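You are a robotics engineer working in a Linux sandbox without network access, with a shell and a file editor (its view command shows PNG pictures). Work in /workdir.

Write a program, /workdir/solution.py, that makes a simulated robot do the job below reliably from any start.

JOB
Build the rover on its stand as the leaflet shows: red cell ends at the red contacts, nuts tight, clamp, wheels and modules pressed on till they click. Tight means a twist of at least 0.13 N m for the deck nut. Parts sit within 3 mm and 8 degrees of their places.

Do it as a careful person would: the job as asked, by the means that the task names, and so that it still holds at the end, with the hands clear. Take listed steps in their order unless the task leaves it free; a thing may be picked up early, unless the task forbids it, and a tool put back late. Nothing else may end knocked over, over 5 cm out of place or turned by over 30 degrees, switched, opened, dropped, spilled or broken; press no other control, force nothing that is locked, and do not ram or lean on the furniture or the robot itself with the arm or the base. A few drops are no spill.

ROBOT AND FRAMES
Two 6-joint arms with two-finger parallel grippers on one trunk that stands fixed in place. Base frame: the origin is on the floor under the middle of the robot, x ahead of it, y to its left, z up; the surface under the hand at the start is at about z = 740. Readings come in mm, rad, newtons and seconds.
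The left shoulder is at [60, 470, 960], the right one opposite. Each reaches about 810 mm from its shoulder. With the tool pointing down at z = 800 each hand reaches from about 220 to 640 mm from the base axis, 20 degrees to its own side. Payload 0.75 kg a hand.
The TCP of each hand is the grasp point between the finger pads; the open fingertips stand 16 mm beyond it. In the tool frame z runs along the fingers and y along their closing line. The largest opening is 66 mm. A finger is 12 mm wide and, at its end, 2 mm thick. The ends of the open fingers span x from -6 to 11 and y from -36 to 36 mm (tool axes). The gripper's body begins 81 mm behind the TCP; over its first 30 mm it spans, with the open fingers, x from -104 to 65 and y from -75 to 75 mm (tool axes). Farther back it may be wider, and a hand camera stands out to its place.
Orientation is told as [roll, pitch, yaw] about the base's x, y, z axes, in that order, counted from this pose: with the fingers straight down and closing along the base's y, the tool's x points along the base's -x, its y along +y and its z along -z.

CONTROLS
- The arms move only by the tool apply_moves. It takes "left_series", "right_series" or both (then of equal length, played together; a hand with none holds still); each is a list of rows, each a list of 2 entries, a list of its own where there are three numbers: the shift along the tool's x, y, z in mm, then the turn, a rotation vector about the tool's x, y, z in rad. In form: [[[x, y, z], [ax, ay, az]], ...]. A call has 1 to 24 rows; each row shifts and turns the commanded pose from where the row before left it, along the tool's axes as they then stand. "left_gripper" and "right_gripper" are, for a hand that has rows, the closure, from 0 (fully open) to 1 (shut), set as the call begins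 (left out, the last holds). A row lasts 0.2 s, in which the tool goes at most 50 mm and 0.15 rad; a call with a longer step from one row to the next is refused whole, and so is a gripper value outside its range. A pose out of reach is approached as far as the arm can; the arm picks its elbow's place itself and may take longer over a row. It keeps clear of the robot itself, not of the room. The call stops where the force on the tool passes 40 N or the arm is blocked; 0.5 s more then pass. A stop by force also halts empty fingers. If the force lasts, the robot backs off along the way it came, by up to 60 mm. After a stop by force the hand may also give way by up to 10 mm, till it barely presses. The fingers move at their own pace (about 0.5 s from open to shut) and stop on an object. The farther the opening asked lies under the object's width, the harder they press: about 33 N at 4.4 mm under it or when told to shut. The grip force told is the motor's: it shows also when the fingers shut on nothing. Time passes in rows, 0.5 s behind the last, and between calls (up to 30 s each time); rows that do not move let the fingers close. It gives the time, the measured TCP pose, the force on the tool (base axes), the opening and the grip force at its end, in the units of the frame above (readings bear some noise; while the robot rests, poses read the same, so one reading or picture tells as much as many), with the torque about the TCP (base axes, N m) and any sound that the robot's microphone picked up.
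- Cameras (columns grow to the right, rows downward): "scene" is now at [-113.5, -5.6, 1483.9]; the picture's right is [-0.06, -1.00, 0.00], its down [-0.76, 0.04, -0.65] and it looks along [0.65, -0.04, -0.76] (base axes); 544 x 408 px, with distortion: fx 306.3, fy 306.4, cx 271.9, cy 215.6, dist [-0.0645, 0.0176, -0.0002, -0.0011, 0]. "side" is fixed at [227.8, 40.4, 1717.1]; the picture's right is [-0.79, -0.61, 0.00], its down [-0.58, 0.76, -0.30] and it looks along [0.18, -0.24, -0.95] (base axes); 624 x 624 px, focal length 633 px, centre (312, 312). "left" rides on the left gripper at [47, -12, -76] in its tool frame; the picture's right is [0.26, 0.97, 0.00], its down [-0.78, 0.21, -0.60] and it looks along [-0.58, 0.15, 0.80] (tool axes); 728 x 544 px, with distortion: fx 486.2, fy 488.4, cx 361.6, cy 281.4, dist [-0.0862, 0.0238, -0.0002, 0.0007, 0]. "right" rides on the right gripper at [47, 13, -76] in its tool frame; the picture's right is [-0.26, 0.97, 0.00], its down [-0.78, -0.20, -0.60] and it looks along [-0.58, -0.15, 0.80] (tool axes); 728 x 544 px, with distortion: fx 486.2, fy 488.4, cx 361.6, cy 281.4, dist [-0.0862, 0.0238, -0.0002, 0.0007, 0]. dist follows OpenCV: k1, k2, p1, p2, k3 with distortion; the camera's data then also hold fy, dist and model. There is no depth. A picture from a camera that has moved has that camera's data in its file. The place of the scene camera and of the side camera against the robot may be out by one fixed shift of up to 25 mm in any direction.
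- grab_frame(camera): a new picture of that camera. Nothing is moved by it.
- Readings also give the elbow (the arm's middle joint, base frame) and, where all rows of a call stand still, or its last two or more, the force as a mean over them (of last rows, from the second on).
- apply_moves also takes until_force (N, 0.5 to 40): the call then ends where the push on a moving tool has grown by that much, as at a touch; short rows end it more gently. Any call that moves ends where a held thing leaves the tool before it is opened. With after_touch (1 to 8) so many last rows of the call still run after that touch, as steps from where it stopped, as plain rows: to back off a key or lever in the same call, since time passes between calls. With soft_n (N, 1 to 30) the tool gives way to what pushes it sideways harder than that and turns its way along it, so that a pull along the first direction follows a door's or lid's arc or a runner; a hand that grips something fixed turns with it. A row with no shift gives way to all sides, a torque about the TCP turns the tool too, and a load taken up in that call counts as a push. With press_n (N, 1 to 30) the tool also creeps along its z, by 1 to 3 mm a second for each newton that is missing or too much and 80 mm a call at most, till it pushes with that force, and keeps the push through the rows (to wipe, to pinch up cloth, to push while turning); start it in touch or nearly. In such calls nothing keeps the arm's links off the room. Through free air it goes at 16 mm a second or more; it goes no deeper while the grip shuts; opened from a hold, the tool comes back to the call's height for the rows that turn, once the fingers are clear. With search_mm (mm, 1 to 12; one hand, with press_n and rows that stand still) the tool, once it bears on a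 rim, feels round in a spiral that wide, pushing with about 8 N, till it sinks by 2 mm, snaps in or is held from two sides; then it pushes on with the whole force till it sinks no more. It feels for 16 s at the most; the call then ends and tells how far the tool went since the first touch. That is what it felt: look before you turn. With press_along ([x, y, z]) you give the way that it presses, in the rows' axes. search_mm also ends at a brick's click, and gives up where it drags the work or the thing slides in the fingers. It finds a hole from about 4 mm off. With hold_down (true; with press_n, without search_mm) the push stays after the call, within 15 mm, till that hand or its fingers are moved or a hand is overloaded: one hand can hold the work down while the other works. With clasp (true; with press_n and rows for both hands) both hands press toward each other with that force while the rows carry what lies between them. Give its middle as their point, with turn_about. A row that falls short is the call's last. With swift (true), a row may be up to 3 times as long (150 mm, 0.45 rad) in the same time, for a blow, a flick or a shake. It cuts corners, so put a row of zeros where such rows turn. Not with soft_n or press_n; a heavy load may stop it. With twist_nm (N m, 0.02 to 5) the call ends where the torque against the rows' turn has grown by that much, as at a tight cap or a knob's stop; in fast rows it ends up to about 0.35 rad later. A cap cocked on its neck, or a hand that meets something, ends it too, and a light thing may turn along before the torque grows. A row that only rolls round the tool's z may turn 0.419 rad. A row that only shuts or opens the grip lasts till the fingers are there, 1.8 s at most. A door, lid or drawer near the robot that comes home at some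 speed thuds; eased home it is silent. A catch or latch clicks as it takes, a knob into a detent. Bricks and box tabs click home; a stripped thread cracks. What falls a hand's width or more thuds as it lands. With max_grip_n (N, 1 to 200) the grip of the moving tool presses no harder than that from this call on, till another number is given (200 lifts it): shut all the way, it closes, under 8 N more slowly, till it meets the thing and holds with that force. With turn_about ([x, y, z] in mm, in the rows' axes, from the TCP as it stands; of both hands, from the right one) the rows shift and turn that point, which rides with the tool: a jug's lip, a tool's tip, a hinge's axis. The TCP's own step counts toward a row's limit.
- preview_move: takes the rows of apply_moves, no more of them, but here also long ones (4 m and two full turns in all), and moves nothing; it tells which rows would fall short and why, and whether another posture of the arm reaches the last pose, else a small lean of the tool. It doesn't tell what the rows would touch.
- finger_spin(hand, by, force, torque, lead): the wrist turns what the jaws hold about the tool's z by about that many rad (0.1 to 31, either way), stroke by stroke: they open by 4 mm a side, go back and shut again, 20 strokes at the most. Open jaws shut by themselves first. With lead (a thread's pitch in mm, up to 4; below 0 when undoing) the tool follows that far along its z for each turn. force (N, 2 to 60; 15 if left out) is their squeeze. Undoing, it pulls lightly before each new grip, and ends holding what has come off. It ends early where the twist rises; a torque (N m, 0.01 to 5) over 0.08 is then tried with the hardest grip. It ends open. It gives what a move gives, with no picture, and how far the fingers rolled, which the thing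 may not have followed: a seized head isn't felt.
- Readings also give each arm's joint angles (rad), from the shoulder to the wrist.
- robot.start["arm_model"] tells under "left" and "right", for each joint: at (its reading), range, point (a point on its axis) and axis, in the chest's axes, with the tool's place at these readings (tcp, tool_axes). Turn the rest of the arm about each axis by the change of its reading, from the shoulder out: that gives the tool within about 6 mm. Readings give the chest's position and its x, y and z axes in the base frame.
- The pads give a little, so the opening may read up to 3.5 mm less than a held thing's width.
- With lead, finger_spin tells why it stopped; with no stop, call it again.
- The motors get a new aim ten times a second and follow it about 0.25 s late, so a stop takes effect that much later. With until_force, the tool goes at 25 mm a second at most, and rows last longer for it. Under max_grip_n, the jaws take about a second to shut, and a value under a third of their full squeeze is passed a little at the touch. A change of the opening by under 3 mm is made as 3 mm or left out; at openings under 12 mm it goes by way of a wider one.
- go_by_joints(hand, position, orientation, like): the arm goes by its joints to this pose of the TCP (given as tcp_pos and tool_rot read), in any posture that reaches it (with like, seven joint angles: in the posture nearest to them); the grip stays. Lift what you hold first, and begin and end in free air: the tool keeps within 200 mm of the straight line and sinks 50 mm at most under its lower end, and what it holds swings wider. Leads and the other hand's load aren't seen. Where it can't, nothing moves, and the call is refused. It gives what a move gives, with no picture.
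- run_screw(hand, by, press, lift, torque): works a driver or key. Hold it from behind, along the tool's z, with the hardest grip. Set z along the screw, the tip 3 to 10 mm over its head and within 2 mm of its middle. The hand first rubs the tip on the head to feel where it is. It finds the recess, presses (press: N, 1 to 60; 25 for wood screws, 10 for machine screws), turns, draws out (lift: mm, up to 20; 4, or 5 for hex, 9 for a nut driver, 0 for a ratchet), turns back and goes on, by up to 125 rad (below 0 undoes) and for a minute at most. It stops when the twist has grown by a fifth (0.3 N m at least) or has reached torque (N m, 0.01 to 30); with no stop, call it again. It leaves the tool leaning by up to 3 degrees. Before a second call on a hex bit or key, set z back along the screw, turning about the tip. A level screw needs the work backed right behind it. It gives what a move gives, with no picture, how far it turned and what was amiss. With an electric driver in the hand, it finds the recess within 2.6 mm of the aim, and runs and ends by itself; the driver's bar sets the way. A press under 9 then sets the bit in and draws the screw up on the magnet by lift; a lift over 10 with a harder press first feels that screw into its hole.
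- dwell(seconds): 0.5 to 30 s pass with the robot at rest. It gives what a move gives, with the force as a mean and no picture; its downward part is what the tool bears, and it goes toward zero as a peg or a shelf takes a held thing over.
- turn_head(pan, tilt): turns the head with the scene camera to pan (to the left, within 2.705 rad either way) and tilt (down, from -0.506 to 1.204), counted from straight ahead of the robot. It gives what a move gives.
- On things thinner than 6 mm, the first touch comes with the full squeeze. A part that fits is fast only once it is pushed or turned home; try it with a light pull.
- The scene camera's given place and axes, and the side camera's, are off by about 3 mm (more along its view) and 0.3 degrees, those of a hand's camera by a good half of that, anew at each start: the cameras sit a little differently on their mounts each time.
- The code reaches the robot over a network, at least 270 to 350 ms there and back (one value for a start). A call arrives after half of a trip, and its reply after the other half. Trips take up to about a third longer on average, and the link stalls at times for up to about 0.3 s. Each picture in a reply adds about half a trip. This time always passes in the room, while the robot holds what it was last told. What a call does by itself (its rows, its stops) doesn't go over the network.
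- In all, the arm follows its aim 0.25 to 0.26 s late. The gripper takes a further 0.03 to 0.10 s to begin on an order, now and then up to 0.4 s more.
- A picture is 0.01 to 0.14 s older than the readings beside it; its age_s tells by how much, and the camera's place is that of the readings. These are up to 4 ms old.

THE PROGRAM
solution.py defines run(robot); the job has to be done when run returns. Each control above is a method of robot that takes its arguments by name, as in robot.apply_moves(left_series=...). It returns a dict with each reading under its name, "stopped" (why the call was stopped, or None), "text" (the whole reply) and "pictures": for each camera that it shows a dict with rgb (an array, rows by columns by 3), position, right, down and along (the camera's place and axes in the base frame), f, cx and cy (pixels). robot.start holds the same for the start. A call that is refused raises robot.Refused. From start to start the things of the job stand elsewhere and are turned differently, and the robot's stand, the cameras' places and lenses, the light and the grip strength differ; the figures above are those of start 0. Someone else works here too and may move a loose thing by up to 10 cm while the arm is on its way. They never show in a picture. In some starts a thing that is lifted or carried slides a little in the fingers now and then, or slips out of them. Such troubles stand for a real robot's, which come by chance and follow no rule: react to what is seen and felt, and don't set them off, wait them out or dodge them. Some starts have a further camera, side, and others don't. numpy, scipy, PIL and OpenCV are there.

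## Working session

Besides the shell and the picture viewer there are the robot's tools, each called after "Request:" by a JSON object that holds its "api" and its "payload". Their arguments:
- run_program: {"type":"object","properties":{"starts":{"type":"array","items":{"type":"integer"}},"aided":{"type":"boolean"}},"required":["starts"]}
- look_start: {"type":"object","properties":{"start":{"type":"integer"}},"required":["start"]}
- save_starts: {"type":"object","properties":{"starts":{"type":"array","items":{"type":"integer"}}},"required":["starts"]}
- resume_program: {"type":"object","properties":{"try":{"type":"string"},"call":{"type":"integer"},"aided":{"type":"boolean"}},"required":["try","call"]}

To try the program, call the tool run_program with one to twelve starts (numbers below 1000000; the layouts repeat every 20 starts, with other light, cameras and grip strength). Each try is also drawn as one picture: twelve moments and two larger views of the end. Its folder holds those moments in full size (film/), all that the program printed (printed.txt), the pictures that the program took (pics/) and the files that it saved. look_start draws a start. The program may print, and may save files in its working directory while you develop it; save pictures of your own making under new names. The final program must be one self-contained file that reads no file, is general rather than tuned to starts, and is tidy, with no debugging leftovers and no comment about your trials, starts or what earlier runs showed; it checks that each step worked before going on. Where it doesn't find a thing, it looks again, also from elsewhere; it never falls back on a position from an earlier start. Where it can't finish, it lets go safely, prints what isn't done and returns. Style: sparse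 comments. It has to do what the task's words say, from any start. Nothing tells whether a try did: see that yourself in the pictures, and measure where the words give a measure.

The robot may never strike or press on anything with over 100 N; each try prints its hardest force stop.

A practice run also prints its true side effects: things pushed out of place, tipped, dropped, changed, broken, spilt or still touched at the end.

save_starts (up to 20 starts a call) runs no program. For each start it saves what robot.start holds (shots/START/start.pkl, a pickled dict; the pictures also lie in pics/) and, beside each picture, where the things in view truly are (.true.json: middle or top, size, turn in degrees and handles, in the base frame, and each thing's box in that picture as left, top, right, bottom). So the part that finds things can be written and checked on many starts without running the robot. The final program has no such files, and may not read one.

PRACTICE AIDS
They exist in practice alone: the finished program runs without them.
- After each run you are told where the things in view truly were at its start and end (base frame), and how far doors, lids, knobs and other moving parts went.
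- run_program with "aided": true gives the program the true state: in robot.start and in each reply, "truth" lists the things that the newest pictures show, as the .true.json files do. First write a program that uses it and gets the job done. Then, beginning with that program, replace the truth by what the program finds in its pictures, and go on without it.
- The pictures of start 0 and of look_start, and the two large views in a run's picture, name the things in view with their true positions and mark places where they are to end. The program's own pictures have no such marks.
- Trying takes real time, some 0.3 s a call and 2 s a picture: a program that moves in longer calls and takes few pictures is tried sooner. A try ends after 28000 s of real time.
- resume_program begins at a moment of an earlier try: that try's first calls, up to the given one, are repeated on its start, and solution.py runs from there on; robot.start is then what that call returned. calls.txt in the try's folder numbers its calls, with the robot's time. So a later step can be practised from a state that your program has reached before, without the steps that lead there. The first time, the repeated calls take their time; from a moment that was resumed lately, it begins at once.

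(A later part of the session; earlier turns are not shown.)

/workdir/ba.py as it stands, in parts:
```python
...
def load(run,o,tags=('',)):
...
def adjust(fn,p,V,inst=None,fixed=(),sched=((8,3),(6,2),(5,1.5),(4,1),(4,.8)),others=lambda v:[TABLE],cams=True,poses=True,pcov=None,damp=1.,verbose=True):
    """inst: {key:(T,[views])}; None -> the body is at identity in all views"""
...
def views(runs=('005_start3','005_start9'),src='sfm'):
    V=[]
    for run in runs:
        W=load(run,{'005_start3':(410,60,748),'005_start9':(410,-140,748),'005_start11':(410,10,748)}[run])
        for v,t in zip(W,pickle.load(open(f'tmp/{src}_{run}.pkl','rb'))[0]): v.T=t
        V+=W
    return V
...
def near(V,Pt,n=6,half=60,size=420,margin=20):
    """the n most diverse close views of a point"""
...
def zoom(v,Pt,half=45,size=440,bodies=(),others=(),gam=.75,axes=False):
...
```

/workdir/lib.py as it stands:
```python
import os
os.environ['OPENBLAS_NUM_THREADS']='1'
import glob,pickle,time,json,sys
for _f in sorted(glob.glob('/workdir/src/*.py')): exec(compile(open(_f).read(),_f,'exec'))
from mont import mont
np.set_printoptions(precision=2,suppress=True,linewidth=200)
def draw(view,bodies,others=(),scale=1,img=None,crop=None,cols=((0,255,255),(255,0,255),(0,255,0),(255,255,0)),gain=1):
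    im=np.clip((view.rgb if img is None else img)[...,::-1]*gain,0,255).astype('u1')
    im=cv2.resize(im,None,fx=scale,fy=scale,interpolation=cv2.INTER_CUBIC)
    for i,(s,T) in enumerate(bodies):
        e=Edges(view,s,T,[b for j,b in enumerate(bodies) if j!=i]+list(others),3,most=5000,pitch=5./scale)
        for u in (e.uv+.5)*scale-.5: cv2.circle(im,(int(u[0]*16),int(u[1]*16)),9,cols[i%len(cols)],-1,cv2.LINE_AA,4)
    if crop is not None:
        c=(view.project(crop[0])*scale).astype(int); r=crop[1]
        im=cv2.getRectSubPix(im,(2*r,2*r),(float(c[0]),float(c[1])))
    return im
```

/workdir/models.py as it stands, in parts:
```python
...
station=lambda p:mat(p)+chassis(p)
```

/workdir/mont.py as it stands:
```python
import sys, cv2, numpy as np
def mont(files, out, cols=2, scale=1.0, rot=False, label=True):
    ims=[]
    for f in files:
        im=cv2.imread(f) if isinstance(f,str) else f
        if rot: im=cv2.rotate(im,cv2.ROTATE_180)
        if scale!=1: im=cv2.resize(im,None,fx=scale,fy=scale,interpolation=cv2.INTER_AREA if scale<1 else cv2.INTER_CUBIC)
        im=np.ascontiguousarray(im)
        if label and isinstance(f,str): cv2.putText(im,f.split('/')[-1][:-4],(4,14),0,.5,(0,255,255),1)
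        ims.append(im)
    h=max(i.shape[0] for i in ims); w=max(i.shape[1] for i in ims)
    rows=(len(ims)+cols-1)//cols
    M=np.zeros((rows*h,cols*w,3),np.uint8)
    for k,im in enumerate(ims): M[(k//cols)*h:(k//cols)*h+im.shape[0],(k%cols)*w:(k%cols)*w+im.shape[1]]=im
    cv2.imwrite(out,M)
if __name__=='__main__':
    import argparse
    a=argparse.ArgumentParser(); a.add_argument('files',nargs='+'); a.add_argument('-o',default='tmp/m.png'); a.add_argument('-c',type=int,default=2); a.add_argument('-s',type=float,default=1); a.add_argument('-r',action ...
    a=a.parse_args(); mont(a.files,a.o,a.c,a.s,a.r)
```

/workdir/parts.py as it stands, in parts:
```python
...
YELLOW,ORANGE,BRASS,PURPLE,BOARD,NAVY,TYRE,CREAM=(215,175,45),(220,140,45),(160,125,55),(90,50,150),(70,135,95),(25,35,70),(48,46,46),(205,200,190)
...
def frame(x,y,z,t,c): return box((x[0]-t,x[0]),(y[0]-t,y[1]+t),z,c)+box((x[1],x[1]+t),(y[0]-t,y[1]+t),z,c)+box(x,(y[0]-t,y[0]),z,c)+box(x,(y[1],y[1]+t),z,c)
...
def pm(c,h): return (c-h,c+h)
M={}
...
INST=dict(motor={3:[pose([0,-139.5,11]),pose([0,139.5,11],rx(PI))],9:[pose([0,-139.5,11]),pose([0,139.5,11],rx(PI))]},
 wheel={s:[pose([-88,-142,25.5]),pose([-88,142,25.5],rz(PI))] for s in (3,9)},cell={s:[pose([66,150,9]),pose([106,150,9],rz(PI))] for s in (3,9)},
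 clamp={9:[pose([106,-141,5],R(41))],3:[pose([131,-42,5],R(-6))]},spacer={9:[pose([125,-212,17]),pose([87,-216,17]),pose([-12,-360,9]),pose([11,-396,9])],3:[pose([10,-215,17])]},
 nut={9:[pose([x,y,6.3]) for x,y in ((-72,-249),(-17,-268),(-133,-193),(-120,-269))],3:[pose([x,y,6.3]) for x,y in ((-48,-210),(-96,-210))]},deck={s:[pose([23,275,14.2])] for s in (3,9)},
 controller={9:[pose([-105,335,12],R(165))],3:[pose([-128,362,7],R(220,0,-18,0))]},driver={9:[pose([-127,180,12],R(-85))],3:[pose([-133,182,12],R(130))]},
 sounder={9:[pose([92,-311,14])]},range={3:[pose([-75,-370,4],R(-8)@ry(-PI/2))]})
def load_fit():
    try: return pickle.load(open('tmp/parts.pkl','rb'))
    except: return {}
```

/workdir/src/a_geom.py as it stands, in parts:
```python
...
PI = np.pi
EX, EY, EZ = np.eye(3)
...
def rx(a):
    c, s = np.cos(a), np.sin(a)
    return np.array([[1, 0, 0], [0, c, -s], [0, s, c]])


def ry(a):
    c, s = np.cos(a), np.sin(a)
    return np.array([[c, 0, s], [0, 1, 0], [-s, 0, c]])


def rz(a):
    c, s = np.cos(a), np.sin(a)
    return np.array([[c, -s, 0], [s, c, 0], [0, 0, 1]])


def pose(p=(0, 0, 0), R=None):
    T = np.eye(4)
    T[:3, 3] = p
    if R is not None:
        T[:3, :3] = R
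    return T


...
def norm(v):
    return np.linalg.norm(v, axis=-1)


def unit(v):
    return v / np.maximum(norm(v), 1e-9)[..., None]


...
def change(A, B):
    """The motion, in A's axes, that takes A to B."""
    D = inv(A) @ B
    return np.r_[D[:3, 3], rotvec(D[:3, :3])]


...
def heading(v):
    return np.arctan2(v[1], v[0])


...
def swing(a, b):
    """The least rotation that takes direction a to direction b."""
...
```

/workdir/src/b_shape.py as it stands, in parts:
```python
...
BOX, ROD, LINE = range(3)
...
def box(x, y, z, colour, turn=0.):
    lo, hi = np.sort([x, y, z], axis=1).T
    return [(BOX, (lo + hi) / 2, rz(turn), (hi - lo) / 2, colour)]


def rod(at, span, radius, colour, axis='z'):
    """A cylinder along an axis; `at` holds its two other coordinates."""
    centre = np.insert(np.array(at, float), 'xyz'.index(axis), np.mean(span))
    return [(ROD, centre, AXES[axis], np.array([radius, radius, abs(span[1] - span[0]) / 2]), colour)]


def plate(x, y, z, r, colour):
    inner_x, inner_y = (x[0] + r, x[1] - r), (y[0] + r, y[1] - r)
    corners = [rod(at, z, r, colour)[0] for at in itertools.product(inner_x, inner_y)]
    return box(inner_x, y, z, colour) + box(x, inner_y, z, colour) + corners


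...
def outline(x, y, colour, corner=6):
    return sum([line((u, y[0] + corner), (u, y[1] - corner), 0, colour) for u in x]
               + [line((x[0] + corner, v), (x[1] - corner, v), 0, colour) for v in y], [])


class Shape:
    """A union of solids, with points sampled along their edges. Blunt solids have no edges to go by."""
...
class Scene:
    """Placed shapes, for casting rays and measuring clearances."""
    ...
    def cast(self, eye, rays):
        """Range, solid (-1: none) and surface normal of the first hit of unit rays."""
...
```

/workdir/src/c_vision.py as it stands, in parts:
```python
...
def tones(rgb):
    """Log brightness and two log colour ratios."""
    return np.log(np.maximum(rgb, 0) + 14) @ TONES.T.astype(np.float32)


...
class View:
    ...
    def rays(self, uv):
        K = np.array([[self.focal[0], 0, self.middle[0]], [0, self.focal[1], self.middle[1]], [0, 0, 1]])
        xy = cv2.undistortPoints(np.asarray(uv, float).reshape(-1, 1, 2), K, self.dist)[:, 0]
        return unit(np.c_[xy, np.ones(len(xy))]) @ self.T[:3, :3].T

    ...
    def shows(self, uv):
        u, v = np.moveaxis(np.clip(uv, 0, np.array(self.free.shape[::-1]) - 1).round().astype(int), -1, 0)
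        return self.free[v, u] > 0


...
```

View /workdir/tmp/m.png

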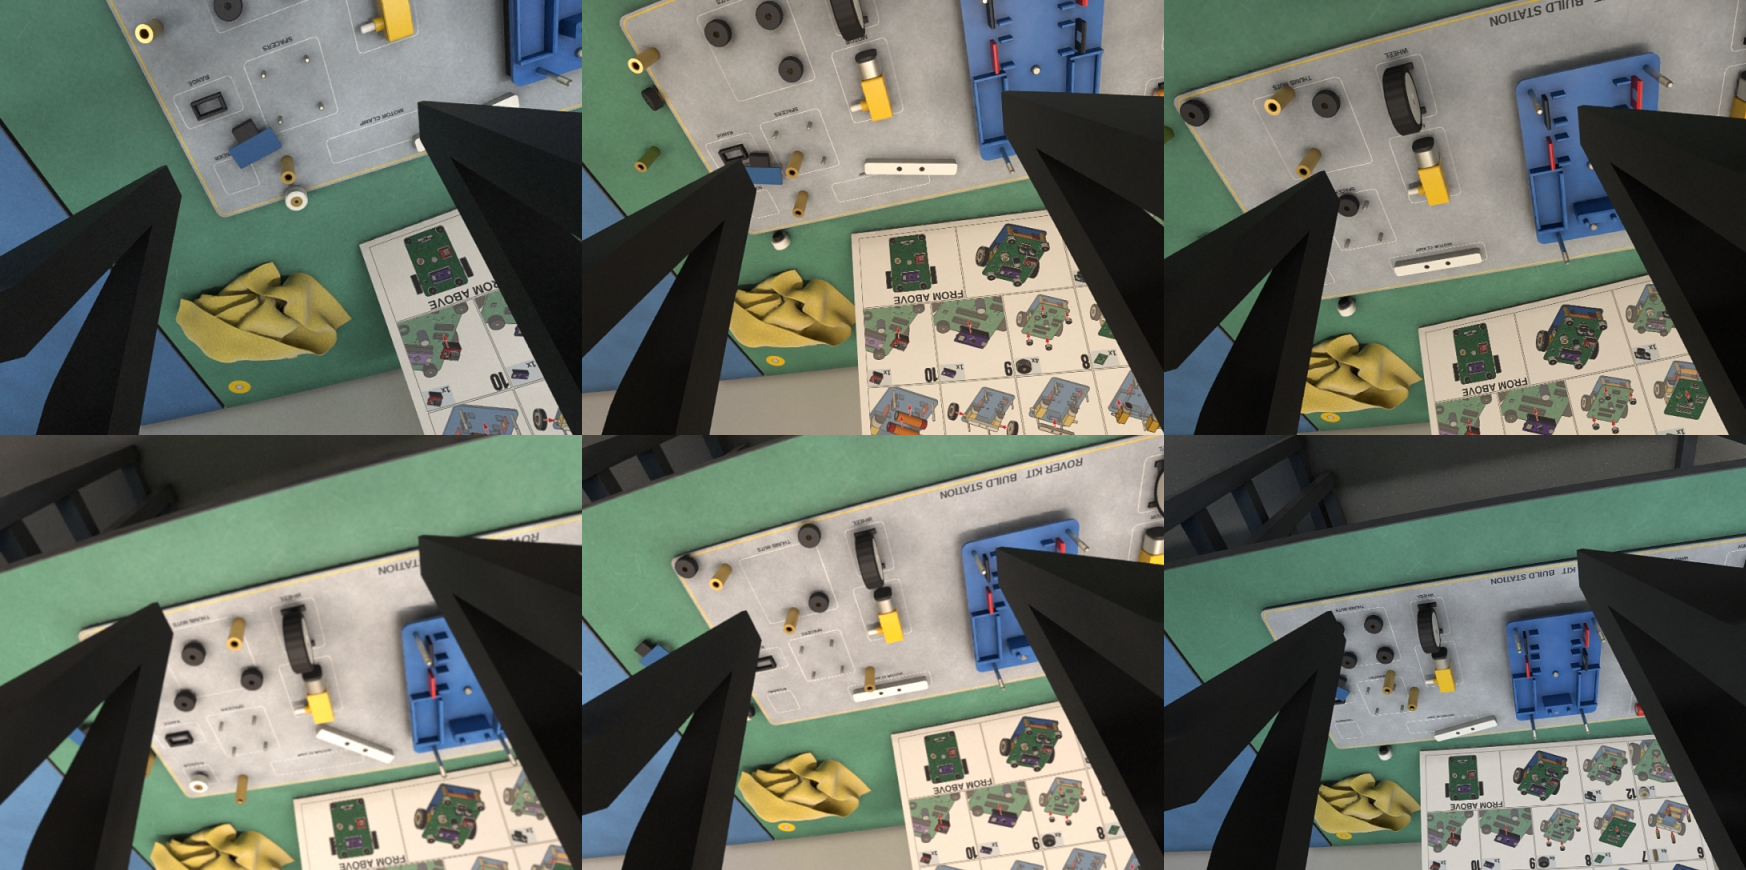

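```bash
cd /workdir
cat > tmp/c1.py <<'EOF'
from parts import *
F=load_fit(); print({k:(type(v),len(v)) for k,v in F.items()})
for k,v in F.items(): print(k, {a:round(b,1) for a,b in v[0].items()})
p2=pickle.load(open('tmp/p2.pkl','rb')); print({a:round(b,1) for a,b in p2.items()})
EOF
./py tmp/c1.py; cat tmp/f1.py
```

```text
{'motor': (<class 'tuple'>, 2), 'wheel': (<class 'tuple'>, 2), 'controller': (<class 'tuple'>, 2), 'driver': (<class 'tuple'>, 2), 'range': (<class 'tuple'>, 2), 'cell': (<class 'tuple'>, 2), 'clamp': (<class 'tuple'>, 2), 'spacer': (<class 'tuple'>, 2), 'nut': (<class 'tuple'>, 2), 'deck': (<class 'tuple'>, 2), 'sounder': (<class 'tuple'>, 2)}
motor {'x0': np.float64(-27.3), 'x1': np.float64(13.3), 'hy': np.float64(9.9), 'hz': 11, 'c0': np.float64(-42.3), 'cr': np.float64(11.0), 'e0': np.float64(-46.1), 'b': np.float64(-17.0), 'br': np.float64(5.0), 'a': np.float64(-27.4), 'ar': np.float64(3.0), 'az': np.float64(0.2)}
wheel {'h': np.float64(8.0), 'r': np.float64(24.7), 'ri': np.float64(20.1), 'ro': np.float64(20.1), 'rh': np.float64(1.8), 'rc': np.float64(7.2)}
controller {'x': np.float64(14.1), 'y': np.float64(26.2), 't': np.float64(-0.1), 'rx': np.float64(10.7), 'rw': np.float64(3.4), 'ry': np.float64(0.0), 'l0': np.float64(25.0), 'l1': np.float64(15.3), 'z0': np.float64(-12.6), 'ux': np.float64(4.0), 'u0': np.float64(16.7), 'u1': np.float64(25.2), 'uz': np.float64(2.5), 'sx': np.float64(6.4), 's0': np.float64(-24.0), 's1': np.float64(-14.2), 'sz': np.float64(2.6), 'qx': np.float64(0.3), 'qy': np.float64(1.9), 'q': np.float64(4.5)}
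driver {'x': np.float64(13.1), 'y': np.float64(14.1), 't': np.float64(0.4), 'rx': np.float64(10.7), 'rw': np.float64(2.5), 'ry': np.float64(0.1), 'l0': np.float64(13.0), 'l1': np.float64(9.5), 'z0': np.float64(-12.7), 'hx': np.float64(6.3), 'h0': np.float64(-2.2), 'h1': np.float64(10.5), 'hz': np.float64(8.3), 'cx': np.float64(-0.1), 'cy': np.float64(-8.8), 'cz': np.float64(7.3), 'cr': np.float64(2.9)}
range {'t': np.float64(-0.0), 'y': np.float64(22.9), 'z': np.float64(11.1), 'p0': np.float64(-8.1), 'p1': np.float64(0.0), 'py': np.float64(10.1), 'z0': np.float64(-25.1), 'ey': np.float64(12.9), 'ez': np.float64(-0.1), 'e': np.float64(-12.9), 'er': np.float64(7.8)}
cell {'h': 32.5, 's': np.float64(21.1), 'r': np.float64(9.0), 'a': np.float64(4.2), 'b': np.float64(7.2)}
clamp {'x': np.float64(7.1), 'y': np.float64(49.0), 'z': np.float64(5.0), 'r': 3, 'hy': np.float64(12.0), 'hr': np.float64(2.7)}
spacer {'h': np.float64(17.0), 'r': np.float64(6.5), 'i': np.float64(2.9)}
nut {'h': np.float64(5.0), 'r': np.float64(10.6), 'i': np.float64(2.7)}
deck {'x': np.float64(83.1), 'y': np.float64(55.2), 't': 2, 'r': 8, 'sx': np.float64(-8.9), 'sy': np.float64(-34.0), 'sh': np.float64(4.8), 'sr': np.float64(10.0), 'si': np.float64(7.4), 'h1x': np.float64(73.1), 'h1y': np.float64(34.1), 'h0x': np.float64(-73.1), 'h0y': np.float64(44.1), 'hr': np.float64(2.9), 'wall': np.float64(2.0), 'ix': np.float64(45.0), 'iy': np.float64(-42.2), 'ax': np.float64(54.6), 'ay': np.float64(-0.0), 'aw': np.float64(2.8), 'al': np.float64(21.4), 'ah': np.float64(4.2), 'bx': np.float64(31.6), 'by': np.float64(0.0), 'bw': np.float64(2.8), 'bl': np.float64(25.5), 'bh': np.float64(4.3), 'dx': np.float64(-19.5), 'dy': np.float64(33.0), 'dw': np.float64(2.7), 'dl': np.float64(13.4), 'dh': np.float64(4.2), 'ex': np.float64(-61.0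), 'ey': np.float64(-0.0), 'ew': np.float64(4.3), 'el': np.float64(10.4), 'eh': np.float64(5.3), 'kx': np.float64(-0.9), 'ky': np.float64(0.0), 'kh': np.float64(22.1), 'kr': np.float64(7.2), 'kw': np.float64(7.1), 'cx': np.float64(1.5), 'cy': np.float64(33.0), 'cw': np.float64(2.8), 'cl': np.float64(9.4), 'ch': np.float64(4.2)}
sounder {'h': np.float64(8.0), 'r': np.float64(11.0), 'z0': np.float64(-14.0), 'pr': np.float64(6.8), 'g': np.float64(5.9), 'i': np.float64(1.7)}
{'mx': np.float64(133.4), 'mx0': np.float64(-135.4), 'my': np.float64(349.9), 'mr': np.float64(9.9), 'gx': np.float64(130.1), 'gx0': np.float64(-132.4), 'gy': np.float64(346.4), 'mz': -8, 'clamp0': np.float64(85.8), 'clamp1': np.float64(112.1), 'clamp2': np.float64(-220.1), 'clamp3': np.float64(-110.5), 'snd0': np.float64(72.9), 'snd1': np.float64(109.3), 'snd2': np.float64(-330.3), 'snd3': np.float64(-294.7), 'spc0': np.float64(-4.3), 'spc1': np.float64(64.1), 'spc2': np.float64(-267.3), 'spc3': np.float64(-201.6), 'rng0': np.float64(0.9), 'rng1': np.float64(33.2), 'rng2': np.float64(-336.5), 'rng3': np.float64(-280.7), 'nut0': np.float64(-114.4), 'nut1': np.float64(-32.0), 'nut2': np.float64(-277.2), 'nut3': np.float64(-193.4), 'mr0': np.float64(-51.2), 'mr1': np.float64(21.2), 'mr2': np.float64(-172.2), 'mr3': np.float64(-120.3), 'wr0': np.float64(-115.2), 'wr1': np.float64(-62.9), 'wr2': np.float64(-162.1), 'wr3': np.float64(-122.2), 'ml0': np.float64(-51.2), 'ml1': np.float64(21.2), 'ml2': np.float64(120.1), 'ml3': np.float64(172.2), 'wl0': np.float64(-115.3), 'wl1': np.float64(-62.9), 'wl2': np.float64(122.2), 'wl3': np.float64(161.9), 'cell0': np.float64(46.9), 'cell1': np.float64(123.2), 'cell2': np.float64(111.2), 'cell3': np.float64(189.2), 'ctl0': np.float64(-120.4), 'ctl1': np.float64(-82.1),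 'ctl2': np.float64(258.5), 'ctl3': np.float64(322.2), 'drv0': np.float64(-120.4), 'drv1': np.float64(-82.1), 'drv2': np.float64(195.5), 'drv3': np.float64(235.2), 'cx': np.float64(83.0), 'cx0': np.float64(-83.0), 'cy': np.float64(55.1), 'cr': np.float64(8.5), 'z': np.float64(24.1), 'zb': np.float64(20.4), 'p0': np.float64(1.1), 'p1': np.float64(69.2), 'pr': np.float64(2.6), 'pz': np.float64(29.0), 'hr': np.float64(4.1), 's1x': np.float64(73.1), 's1y': np.float64(34.0), 's0x': np.float64(-73.0), 's0y': np.float64(44.0), 'sr': np.float64(2.3), 'sr2': np.float64(2.4), 'sz': np.float64(69.0), 'szb': np.float64(53.7), 'a0': np.float64(-5.4), 'a1': np.float64(-2.5), 'b0': np.float64(58.5), 'b1': np.float64(61.8), 'i0': np.float64(26.5), 'i1': np.float64(29.6), 'iz': np.float64(37.0), 'o0': np.float64(50.4), 'o1': np.float64(53.7), 'oz': np.float64(29.2), 'ez': np.float64(32.4), 'k0': np.float64(38.2), 'k1': np.float64(50.1), 'ky': np.float64(17.9), 'kz': np.float64(45.1), 'qx': np.float64(44.2), 'qy': np.float64(12.0), 'qr': np.float64(2.3), 'qz': np.float64(52.1), 'c0': np.float64(33.1), 'c1': np.float64(36.2), 'cz': np.float64(38.9), 'cw': np.float64(11.9), 'c_a': np.float64(-21.0), 'c_b': np.float64(-57.0), 'l0': np.float64(19.0), 'l1': np.float64(29.0), 'li': np.float64(9.6), 'lo': np.float64(12.2), 'lz': np.float64(34.1)}
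from parts import *
V=views(src='ba'); sp=P(pickle.load(open('tmp/p2.pkl','rb'))); ST=(Shape(station(sp)),np.eye(4)); out=load_fit(); ims=[]
FIX=dict(motor=['hz'],wheel=[],cell=['h'],clamp=['r'],spacer=[],nut=[],deck=['r','t'],controller=[],driver=[],sounder=[],range=[])
for name in sys.argv[1:]:
    fn,p=M[name]; p=P(p); S=Shape(fn(p)); inst={}
    for s,Ts in INST[name].items():
        W=[v for v in V if v.run.endswith(str(s))]
        for i,T in enumerate(Ts):
            N=near(W,T[:3,3],12,margin=5)
            with lit(*N[:5]):
                f=Fit(S,T,spread(4,.2 if name in ('controller','driver','range') else .03),N[:5],[ST,TABLE],tries=6000,most=300); f=Fit(S,f.T,spread(2,.1 if name in ('controller','driver','range') else .02),N[:5],[ST,TABLE],most=300)
            inst[s,i]=[f.T,N]
    print(name); adjust(fn,p,V,inst,FIX[name],sched=((6,3),(5,2),(4,1.5),(4,1),(4,.8)),others=lambda v:[ST,TABLE],cams=False,damp=.2,pcov=spread(1,.03))
    for k,(T,N) in inst.items(): print('  ',k,T[:3,3],np.degrees(rotvec(T[:3,:3])),len(N))
    out[name]=(dict(p),{k:T for k,(T,N) in inst.items()}); S=Shape(fn(p)); L=list(inst.values()); h=norm(S.points).max()*1.1
    ims+=[zoom(L[k%len(L)][1][(k//len(L)+k%2)%len(L[k%len(L)][1])],L[k%len(L)][0][:3,3],h,360,[(S,L[k%len(L)][0])],[ST]) for k in range(5)]
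pickle.dump(out,open('tmp/parts.pkl','wb')); mont(ims,'tmp/m.png',5)
```

```bash
cd /workdir && cat > tmp/v4.py <<'EOF'
from parts import *
V=views(src='ba'); ims=[]
for run,Pt,h in (('9',(-89,-142,8),45),('9',(85,150,5),50),('9',(30,-234,5),45),('9',(18,-308,3),28),('3',(22,275,8),100),('3',(0,0,15),110)):
    W=[v for v in V if v.run.endswith(run)]
    N=near(W,Pt,6,margin=5); N.sort(key=lambda v:unit(v.T[:3,3]-Pt)[2])
    ims+=[zoom(v,Pt,h,380) for v in N[:2]]
mont(ims,'tmp/m.png',4)
EOF
./py tmp/v4.py
```

```text
(no output)
```

View /workdir/tmp/m.png

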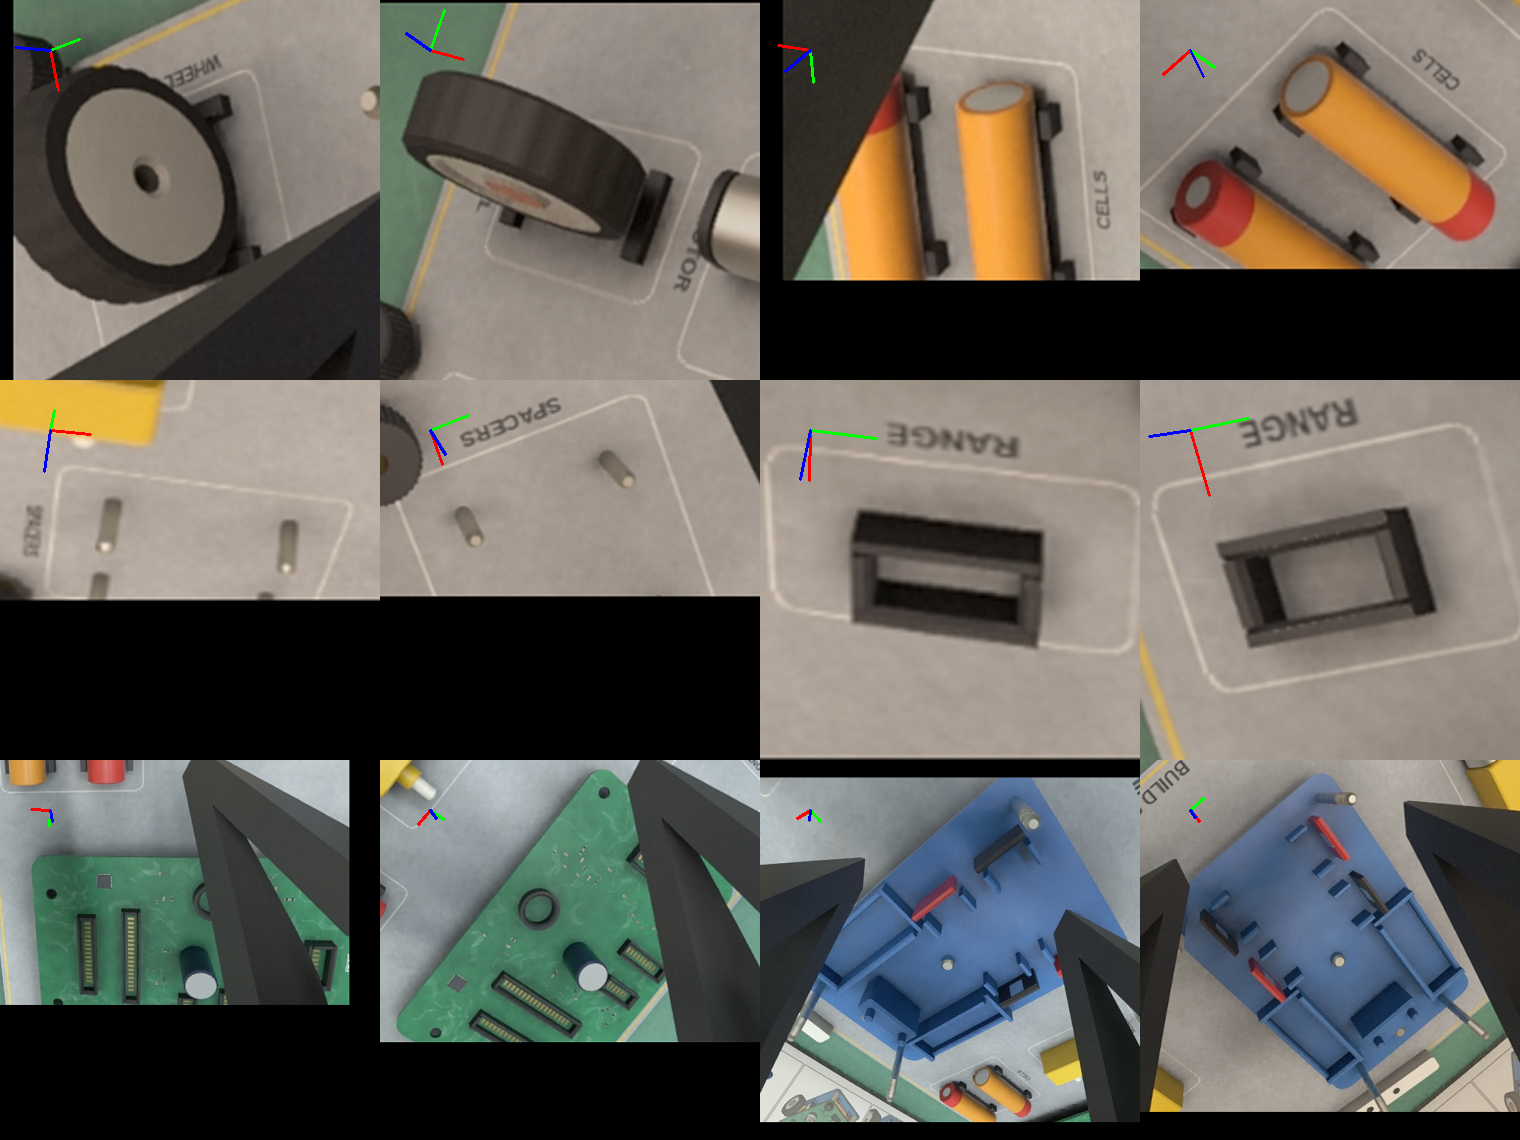

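```bash
cd /workdir && cat > tmp/f2.py <<'EOF'
from parts import *
V=views(src='ba'); sp=P(pickle.load(open('tmp/p2.pkl','rb'))); ST=(Shape(station(sp)),np.eye(4)); F=load_fit(); ims=[]
W=[v for v in V if v.run.endswith('9')]
def go(fn,p,Pt,h,others=(),fixed=()):
    N=near(W,Pt,10,margin=5); inst={0:[np.eye(4),N]}
    adjust(fn,p,W,inst,fixed,sched=((10,4),(8,3),(6,2),(4,1.5),(4,1)),others=lambda v:[ST,TABLE,*others],cams=False,poses=False,damp=.1)
    ims.extend(zoom(v,Pt,h,330,[(Shape(fn(p)),np.eye(4))],[ST,*others]) for v in N[:4])
go(lambda p:frame(pm(p.x,p.w),pm(p.y,p.l),(0,p.h),p.t,TYRE),P(x=17,y=-308.5,w=5,l=11,h=10,t=2.5),(18,-308,3),28)
go(lambda p:sum([rod((x,y),(0,p.h),p.r,(110,110,105)) for x in (p.x0,p.x1) for y in (p.y0,p.y1)],[]),P(x0=9,x1=51,y0=-215.3,y1=-253,h=14,r=2),(30,-234,5),45)
wh=(Shape(M['wheel'][0](P(F['wheel'][0]))),F['wheel'][1][9,0])
go(lambda p:sum([box((-89+s*p.a,-89+s*p.b),pm(-142.2,p.l),(0,p.h),TYRE) for s in (-1,1)],[]),P(a=18,b=23,l=12,h=6),(-89,-142,8),45,[wh])
ce=[(Shape(M['cell'][0](P(F['cell'][0]))),F['cell'][1][9,i]) for i in (0,1)]
go(lambda p:sum([box((x+s*p.a,x+s*p.b),pm(150.2+t*p.y,p.l),(0,p.h),TYRE) for s in (-1,1) for t in (-1,1) for x in (65.2,105.2)],[]),P(a=9.5,b=12.5,y=22,l=3,h=6),(85,150,5),50,ce)
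mont(ims,'tmp/m.png',4)
EOF
./py tmp/f2.py | grep -v share
```

```text
x=19.03, y=-308.43, w=5.00, l=11.01, h=6.84?, t=3.05
x0=9.08, x1=51.13, y0=-215.29, y1=-253.35, h=13.94?, r=2.20
a=16.70?, b=21.46, l=10.90, h=3.91?
a=8.52?, b=13.19, y=24.04, l=3.95, h=5.79
```

View /workdir/tmp/m.png

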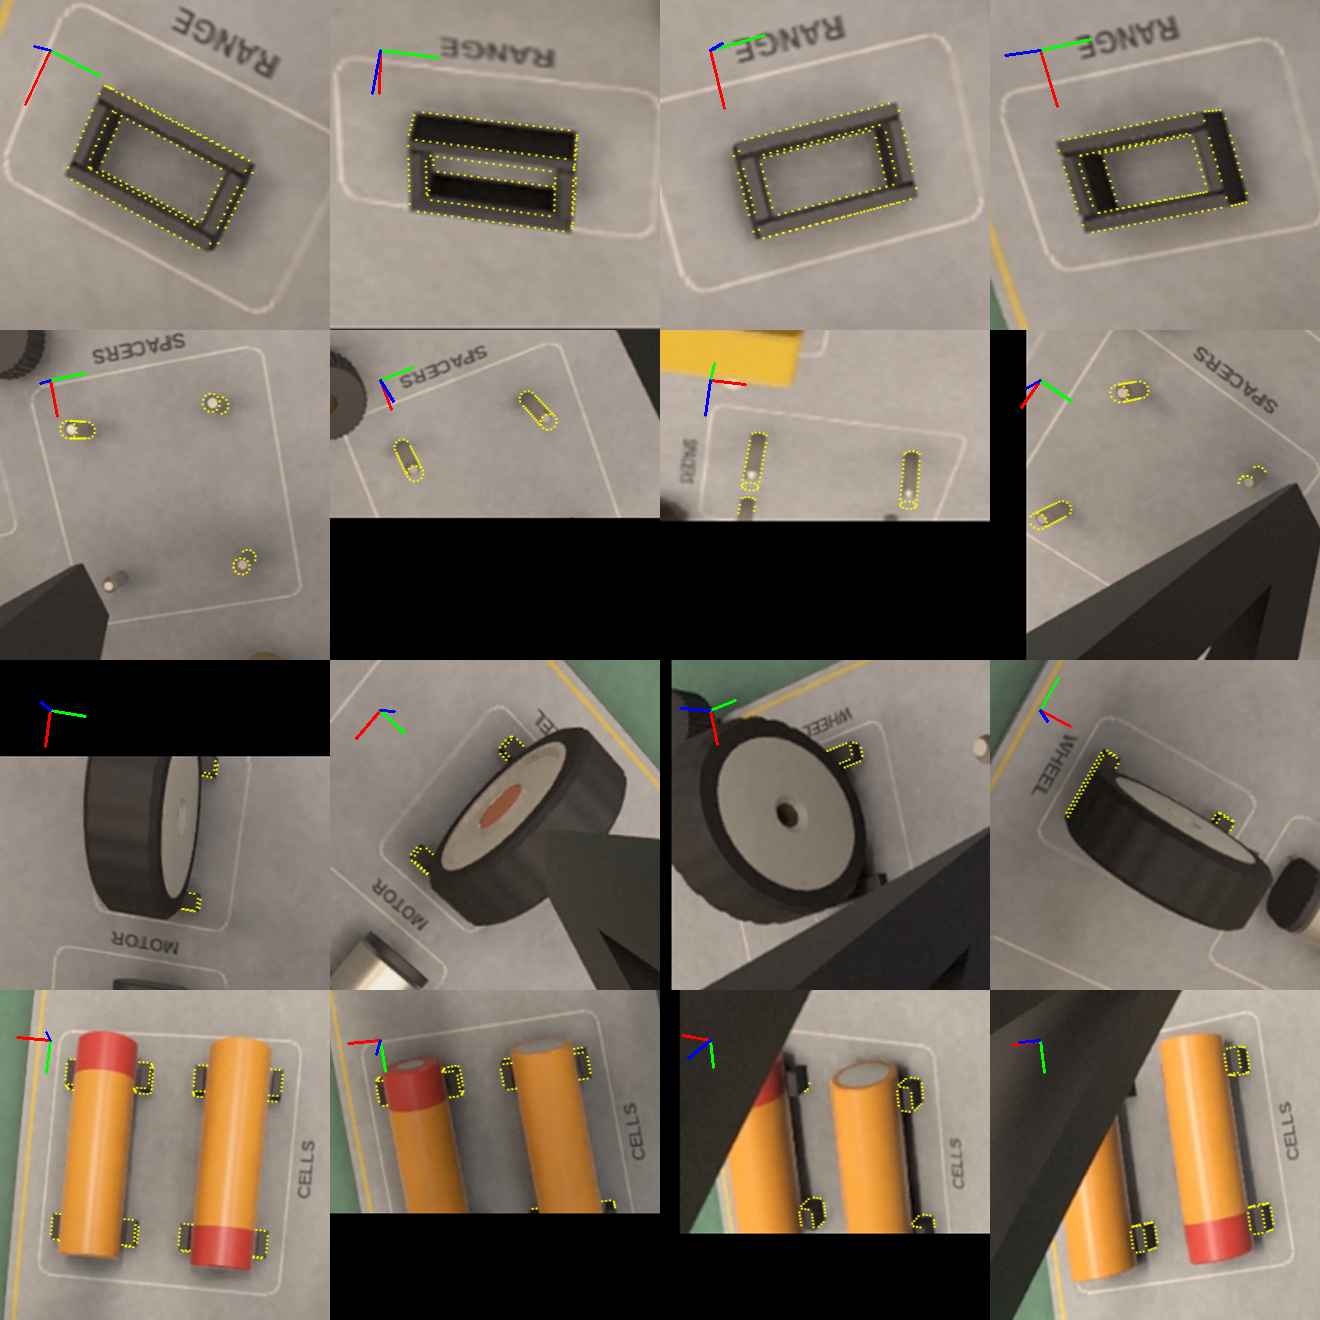

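```bash
cd /workdir && cat > src/e_kit.py <<'EOF'
# ---------------------------------------------------------------- the kit

GREY, GREEN, BLUE, RED, BLACK = (150, 152, 156), (70, 115, 90), (55, 95, 165), (190, 45, 45), (28, 28, 30)
WHITE, GOLD, STEEL, CREAM = (205, 205, 200), (200, 165, 70), (160, 160, 155), (205, 200, 190)
YELLOW, ORANGE, BRASS, PURPLE = (215, 175, 45), (220, 140, 45), (160, 125, 55), (90, 50, 150)
BOARD, NAVY, SLATE, DARK, CHIP = (70, 135, 95), (25, 35, 70), (50, 90, 135), (48, 46, 46), (80, 80, 80)
BOTH = (-1, 1)
TABLE_Z, FLOOR_Z, MAT_X, MAT_Y = -8., 24.1, (-135.4, 133.4), 350.
STUDS = [(73.1, -34.), (73.1, 34.), (-73., -44.), (-73., 44.)]
CELL_SEATS = {-21.: -1, -57.: 1}
HOLDER = (19., -308.4)


def around(middle, half):
    return middle - half, middle + half


def disc(at, z, radius, colour):
    return rod(at, around(z, .04), radius, colour)


def socket(x, y, height, wall=2.):
    long_x = (x[0] - wall, x[1] + wall)
    return sum([box(long_x, (v, v + s * wall), (0, height), DARK) + box((u, u + s * wall), y, (0, height), DARK)
                for u, v, s in zip(x, y, BOTH)], [])


def mat_solids():
    s = plate(MAT_X, around(0, MAT_Y), (TABLE_Z, 0), 10, GREY) + outline((-132.4, 130.1), around(0, 346.4), GOLD)
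    fields = [(85.8, 112.1, -220.1, -110.5), (72.9, 109.3, -330.3, -294.7), (-4.3, 64.1, -267.3, -201.6),
              (.9, 33.2, -336.5, -280.7), (-114.4, -32, -277.3, -193.4), (47, 123.2, 111.2, 189.2),
              (-120.4, -82.1, 258.5, 322.2), (-120.4, -82.1, 195.5, 235.2)]
    for side in BOTH:
        fields += [(-51.2, 21.2, *around(side * 146.2, 26)), (-115.2, -62.9, *around(side * 142.1, 19.9))]
        for way in BOTH:
            s += box(around(-89 + way * 19.1, 2.4), around(side * 142.2, 11), (0, 4), DARK)
            s += rod((30.1 + way * 21, -234.3 + side * 19), (0, 14), 2.2, (110, 110, 105))
            for x in (65.2, 105.2):
                s += box(around(x + way * 10.9, 2.3), around(150.2 + side * 24, 4), (0, 5.8), DARK)
    s += socket(around(HOLDER[0], 5), around(HOLDER[1], 11), 7, 3)
    return s + sum([outline(f[:2], f[2:], WHITE) for f in fields], [])


def chassis_solids():
    z = FLOOR_Z
    s = plate((-83, 83), (-55, 55), (20.4, z), 8.4, BLUE) + plate((38.2, 50.1), (-18, 18), (z, 45.1), 2, BLUE)
    for x in (1.1, 69.2):
        s += rod((x, 0), (z, 29), 2.6, STEEL) + disc((x, 0), z, 4.1, BLACK)
    for at in STUDS:
        s += rod(at, (z, 53.7), 2.35, BLUE) + rod(at, (53.7, 69), 2.4, STEEL)
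    for g in BOTH:
        s += box((-5.4, -2.5), (g * 26.5, g * 53.7), (z, 32.4), BLUE)
        s += box((58.5, 61.8), (g * 26.5, g * 53.7), (z, 32.4), BLUE)
        s += box((-2.5, 58.5), (g * 26.5, g * 29.6), (z, 37), BLUE)
        s += box((-2.5, 58.5), (g * 50.4, g * 53.7), (z, 29.2), BLUE)
        s += rod((44.2, g * 12), (45.1, 52), 2.3, BLUE)
        for x, red in CELL_SEATS.items():
            s += box(around(x, 12), (g * 33.1, g * 36.2), (z, 38.9), RED if g == red else BLACK)
            for way in BOTH:
                s += box(around(x + way * 10.9, 1.3), (g * 19, g * 29), (z, 34.1), BLUE)
    return s


def deck_solids():
    s = plate((-83, 83), (-55, 55), (-2, 0), 8, BOARD) + box(around(45, 3.6), around(-42.2, 3.6), (0, 1), CHIP)
    s += rod((-.9, 0), (0, 22), 7.4, NAVY) + disc((-.9, 0), 22, 7.1, WHITE)
    s += rod((-8.9, -34), (0, 4.8), 10, DARK) + disc((-8.9, -34), 4.8, 7.4, BOARD)
    for x, y, half_x, half_y, height in ((54.6, 0, 2.8, 21.4, 4.2), (31.6, 0, 2.8, 25.5, 4.2), (1.5, 33, 2.8, 9.4, 4.2),
                                         (-19.5, 33, 2.8, 13.4, 4.2), (-61, 0, 4.3, 10.4, 5.3)):
        s += socket(around(x, half_x), around(y, half_y), height)
    return s + sum([disc(at, 0, 2.9, DARK) for at in STUDS], [])


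def module_solids(half_x, half_y, rows, long_row, short_row, colour):
    return (plate(around(0, half_x), around(0, half_y), (-1.4, 0), 1.5, colour)
            + box(around(-rows, 2.5), around(0, long_row), (-13.3, -1.4), DARK)
            + box(around(rows, 2.5), around(0, short_row), (-13.3, -1.4), DARK))


class Kind:
    """A sort of part. A round one has its axis along z.

    rests: the part's directions that can point up when it lies on the table; the usual ones first.
    pinches: middle, closing direction and width of each way to hold it.
    flips: turns that leave it as it was.
    """

    def __init__(self, name, shape, colour, rests, pinches, flips=(), round_=False):
        self.name, self.shape, self.colour, self.round = name, shape, colour, round_
        self.rests = [unit(np.array(r, float)) for r in rests]
        self.pinches, self.flips = pinches, [np.eye(3), *flips]
        self.size = norm(shape.points).max()

    def alike(self, T, spins=24):
        """The poses that put the part just where T does."""
        turns = [np.eye(3)]
        if self.round:
            level = heading(T[2, :2]) if norm(T[2, :2]) > .02 else -heading(T[:2, 0]) * np.sign(T[2, 2])
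            turns = [rz(level + a) for a in np.arange(spins) * 2 * PI / spins]
        return np.array([T @ pose(R=R @ F) for R in turns for F in self.flips])

    def nearest(self, T, like):
        """The pose alike to T that is turned least from another."""
        poses = [T @ pose(R=F) for F in self.flips]
        if self.round:
            poses = [pose(P[:3, 3], swing(like[:3, 2], P[:3, 2]) @ like[:3, :3]) for P in poses]
        return max(poses, key=lambda P: np.trace(P[:3, :3].T @ like[:3, :3]))

    def off(self, T, goal):
        """Distance and angle between two poses of the part."""
        d = change(self.nearest(goal, T), T)
        return norm(d[:3]), norm(d[3:])


MAT, CHASSIS = Shape(mat_solids()), Shape(chassis_solids())
STATION = Shape(mat_solids() + chassis_solids())
TABLE = Shape(box((-203, 600), (-900, 900), (-38, TABLE_Z), GREEN))
STAND = Shape(box((-70, 75), (-40, 40), (0, 20), BLACK))
LEAFLET = Shape([(BOX, np.array([170., 0, TABLE_Z]) + ry(.5) @ [15, 0, 160], ry(.5), np.array([15., 240, 160]), WHITE)])

MOTOR = Kind('motor', Shape(box((-27.3, 13.4), (-9.9, 9.9), (-11, 11), YELLOW) + rod((0, 0), (-17, -9.9), 5, YELLOW, 'y')
                            + rod((0, 0), (-27.5, -17), 3, WHITE, 'y'),
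                            rod((0, 0), (-42.3, -27.3), 10.3, STEEL, 'x') + rod((0, 0), (-46, -42.3), 10.3, DARK, 'x')),
             YELLOW, [EZ, -EZ, -EY], [((x, 0, z), EY, 19.8) for x in (-12, -2) for z in (-7.5, -5, 0, 5, 7.5)]
             + [((-18, 0, 0), EZ, 22)])
WHEEL = Kind('wheel', Shape(rod((0, 0), (-8, 8), 24.9, DARK) + disc((0, 0), 8, 20.1, GREY) + disc((0, 0), -8, 20.1, GREY)
                            + disc((0, 0), 8.05, 3.3, DARK) + disc((0, 0), -8.05, 7.1, (190, 100, 65))),
             DARK, [EX, EZ, -EZ], [((0, 0, 0), EY, 50.5)], round_=True)
CELL = Kind('cell', Shape(rod((0, 0), (-32.5, 21.1), 9, ORANGE) + rod((0, 0), (21.1, 32.5), 9, RED)
                          + disc((0, 0), 32.5, 4.2, STEEL) + disc((0, 0), -32.5, 7.2, STEEL)),
            ORANGE, [EX, EZ, -EZ], [((0, 0, z), EY, 18) for z in (0, -8, 8)], round_=True)
CLAMP = Kind('clamp', Shape(plate((-7.05, 7.05), (-49, 49), (-5, 5), 3, CREAM)
                            + sum([disc((0, 12 * s), 5 * t, 2.75, DARK) for s in BOTH for t in BOTH], [])),
             CREAM, [EZ, EX], [((0, y, 0), EX, 14.1) for y in (0, -14, 14)] + [((0, 0, 0), EZ, 10)],
             [rx(PI), ry(PI), rz(PI)])
SPACER = Kind('spacer', Shape(rod((0, 0), (-17, 17), 6.5, BRASS) + sum([disc((0, 0), 17 * s, 2.9, BLACK) for s in BOTH], [])),
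              BRASS, [EZ, EX], [((0, 0, z), EY, 13) for z in (4, 10)], [rx(PI)], True)
NUT = Kind('nut', Shape(rod((0, 0), (-5, 5), 10.6, DARK) + disc((0, 0), 5, 2.7, (70, 50, 20)) + rod((0, 0), (-8, -5), 6.5, DARK)),
           DARK, [EZ, -EZ, EX], [((0, 0, 0), EY, 21.2)], round_=True)
DECK = Kind('deck', Shape(deck_solids()), BOARD, [EZ], [((-.9, 0, 13), rz(a)[:, 0], 15) for a in np.arange(12) * PI / 12])
CONTROLLER = Kind('controller', Shape(
    module_solids(14, 26.1, 11.5, 25.1, 21, PURPLE) + box((-4, 4), (16.7, 25.2), (0, 2.5), STEEL)
    + box((-6.4, 6.4), (-24, -14.3), (0, 2.6), STEEL) + box(around(.3, 4.5), around(1.9, 4.5), (0, 1), CHIP, PI / 4)),
    PURPLE, [EZ, -EZ, EX, -EX], [((0, 0, -3.5), EX, 28), ((0, 0, -1), EY, 52.2)])
DRIVER = Kind('driver', Shape(module_solids(13.1, 14.1, 10.5, 13, 9, RED) + box((-6.3, 6.3), (-2.2, 10.5), (0, 8.3), DARK)
                              + rod((0, -8.8), (0, 7.3), 2.9, WHITE)),
              RED, [EZ, EX, -EX, EY, -EY, -EZ], [((0, 0, -3.5), EX, 26.2), ((0, 0, -1), EY, 28.2)])
SOUNDER = Kind('sounder', Shape(rod((0, 0), (-5.5, 5.5), 11, CREAM) + rod((0, 0), (-11.5, -5.5), 6.8, DARK)
                                + disc((0, 0), 5.5, 5.9, GOLD) + disc((0, 0), 5.55, 1.7, DARK)),
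               CREAM, [EZ, EX, -EZ], [((0, 0, 0), EY, 22)], round_=True)
RANGE = Kind('range sensor', Shape(box((-1.4, 0), (-22.8, 22.8), (-11, 11), SLATE) + box((-8.1, 0), (-10, 10), (-25, -11), DARK)
                                   + sum([rod((13 * s, 0), (-12.9, -1.4), 7.8, STEEL, 'x') for s in BOTH], [])),
             SLATE, [(1, 0, .26), EX, -EX, EZ], [((-.8, 0, 2), EY, 45.6)])
EOF
cat > tmp/c2.py <<'EOF'
from parts import INST,load_fit,views,near,lit
from lib import *
V=views(src='ba'); F=load_fit()
K=dict(motor=(MOTOR,np.eye(4)),wheel=(WHEEL,pose(R=rx(-PI/2))),cell=(CELL,pose(R=rx(-PI/2))),clamp=(CLAMP,np.eye(4)),spacer=(SPACER,np.eye(4)),nut=(NUT,np.eye(4)),deck=(DECK,np.eye(4)),controller=(CONTROLLER,np.eye(4)),driver=(DRIVER,np.eye(4)),sounder=(SOUNDER,pose([0,0,2.5])),range=(RANGE,np.eye(4)))
from collections import defaultdict
acc=defaultdict(list)
for s in (3,9):
    names=['station','table']; B=[(STATION,np.eye(4)),(TABLE,np.eye(4))]
    for n,(k,X) in K.items():
        for (ss,i),T in F[n][1].items():
            if ss==s: names.append(n); B.append((k.shape,T@X))
    sc=Scene(B)
    for v in [v for v in V if v.run.endswith(str(s))][::2]:
        uv=np.stack(np.meshgrid(np.arange(4,728,4),np.arange(4,544,4)),-1); sh=uv.shape[:2]; uv=uv.reshape(-1,2)
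        r=v.rays(uv); t,w,nm=sc.cast(v.T[:3,3],r); Pt=v.T[:3,3]+r*t[:,None]; ok=v.shows(uv)&(w>=0)&(np.abs(Pt[:,1])<400)&(Pt[:,0]<160)
        key=(w*10+np.round(nm[:,2]*2)).reshape(sh).astype('f4'); ok&=(cv2.erode(key,np.ones((3,3)))==cv2.dilate(key,np.ones((3,3)))).ravel()
        rgb=v.raw[uv[:,1],uv[:,0]].astype(float); m=ok&(sc.body[w]==0)&(sc.colour[w]==GREY).all(1)&(nm[:,2]>.9)
        if m.sum()<1500: continue
        g=np.array(GREY)/np.percentile(rgb[m],60,axis=0)
        for j in np.unique(w[ok]):
            for up in (0,1):
                q=ok&(w==j)&((nm[:,2]>.8) if up else (nm[:,2]<.4))
                if q.sum()>3: acc[names[sc.body[j]],tuple(sc.colour[j]),up].append((s,*np.median(rgb[q],0)*g))
for k in sorted(acc):
    a=np.array(acc[k]); print(k[0],tuple(map(int,k[1])),'top' if k[2] else 'side',len(a),[tuple(map(int,np.median(a[a[:,0]==s,1:],0))) for s in (3,9) if (a[:,0]==s).any()],tones(a[:,1:]).std(0))
EOF
./py tmp/c2.py
```

```text
(no output)
```

```bash
cd /workdir && sed -i 's/^from parts import INST,load_fit,views,near,lit/from parts import INST,load_fit,views,near,lit\nimport ba/' tmp/c2.py && sed -i 's/if m.sum()<1500: continue/if m.sum()<1500: print(m.sum(),ok.sum(),end=";"); continue/' tmp/c2.py && ./py tmp/c2.py | head -c 1500
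```

```text
395 3478;583 5132;676 3933;365 2834;490 3127;140 1286;480 4163;286 1705;292 1277;281 2542;120 1030;230 1453;144 1318;229 1500;415 1835;121 2093;458 5575;496 3855;436 3682;360 6410;295 1459;479 2606;536 5265;217 1307;321 3353;372 4474;186 1369;241 3216;358 1979;400 2164;343 1739;380 5885;460 4148;463 3878;269 6980;494 3104;379 3323;482 4220;465 2385;238 3606;378 1706;202 1357;440 2657;677 4181;437 2196;439 3440;335 3808;533 3824;543 6043;443 2718;145 1610;470 3769;292 1663;367 1451;446 2730;354 1763;239 2800;452 1779;277 2649;143 1424;217 1434;307 3037;285 2446;
```

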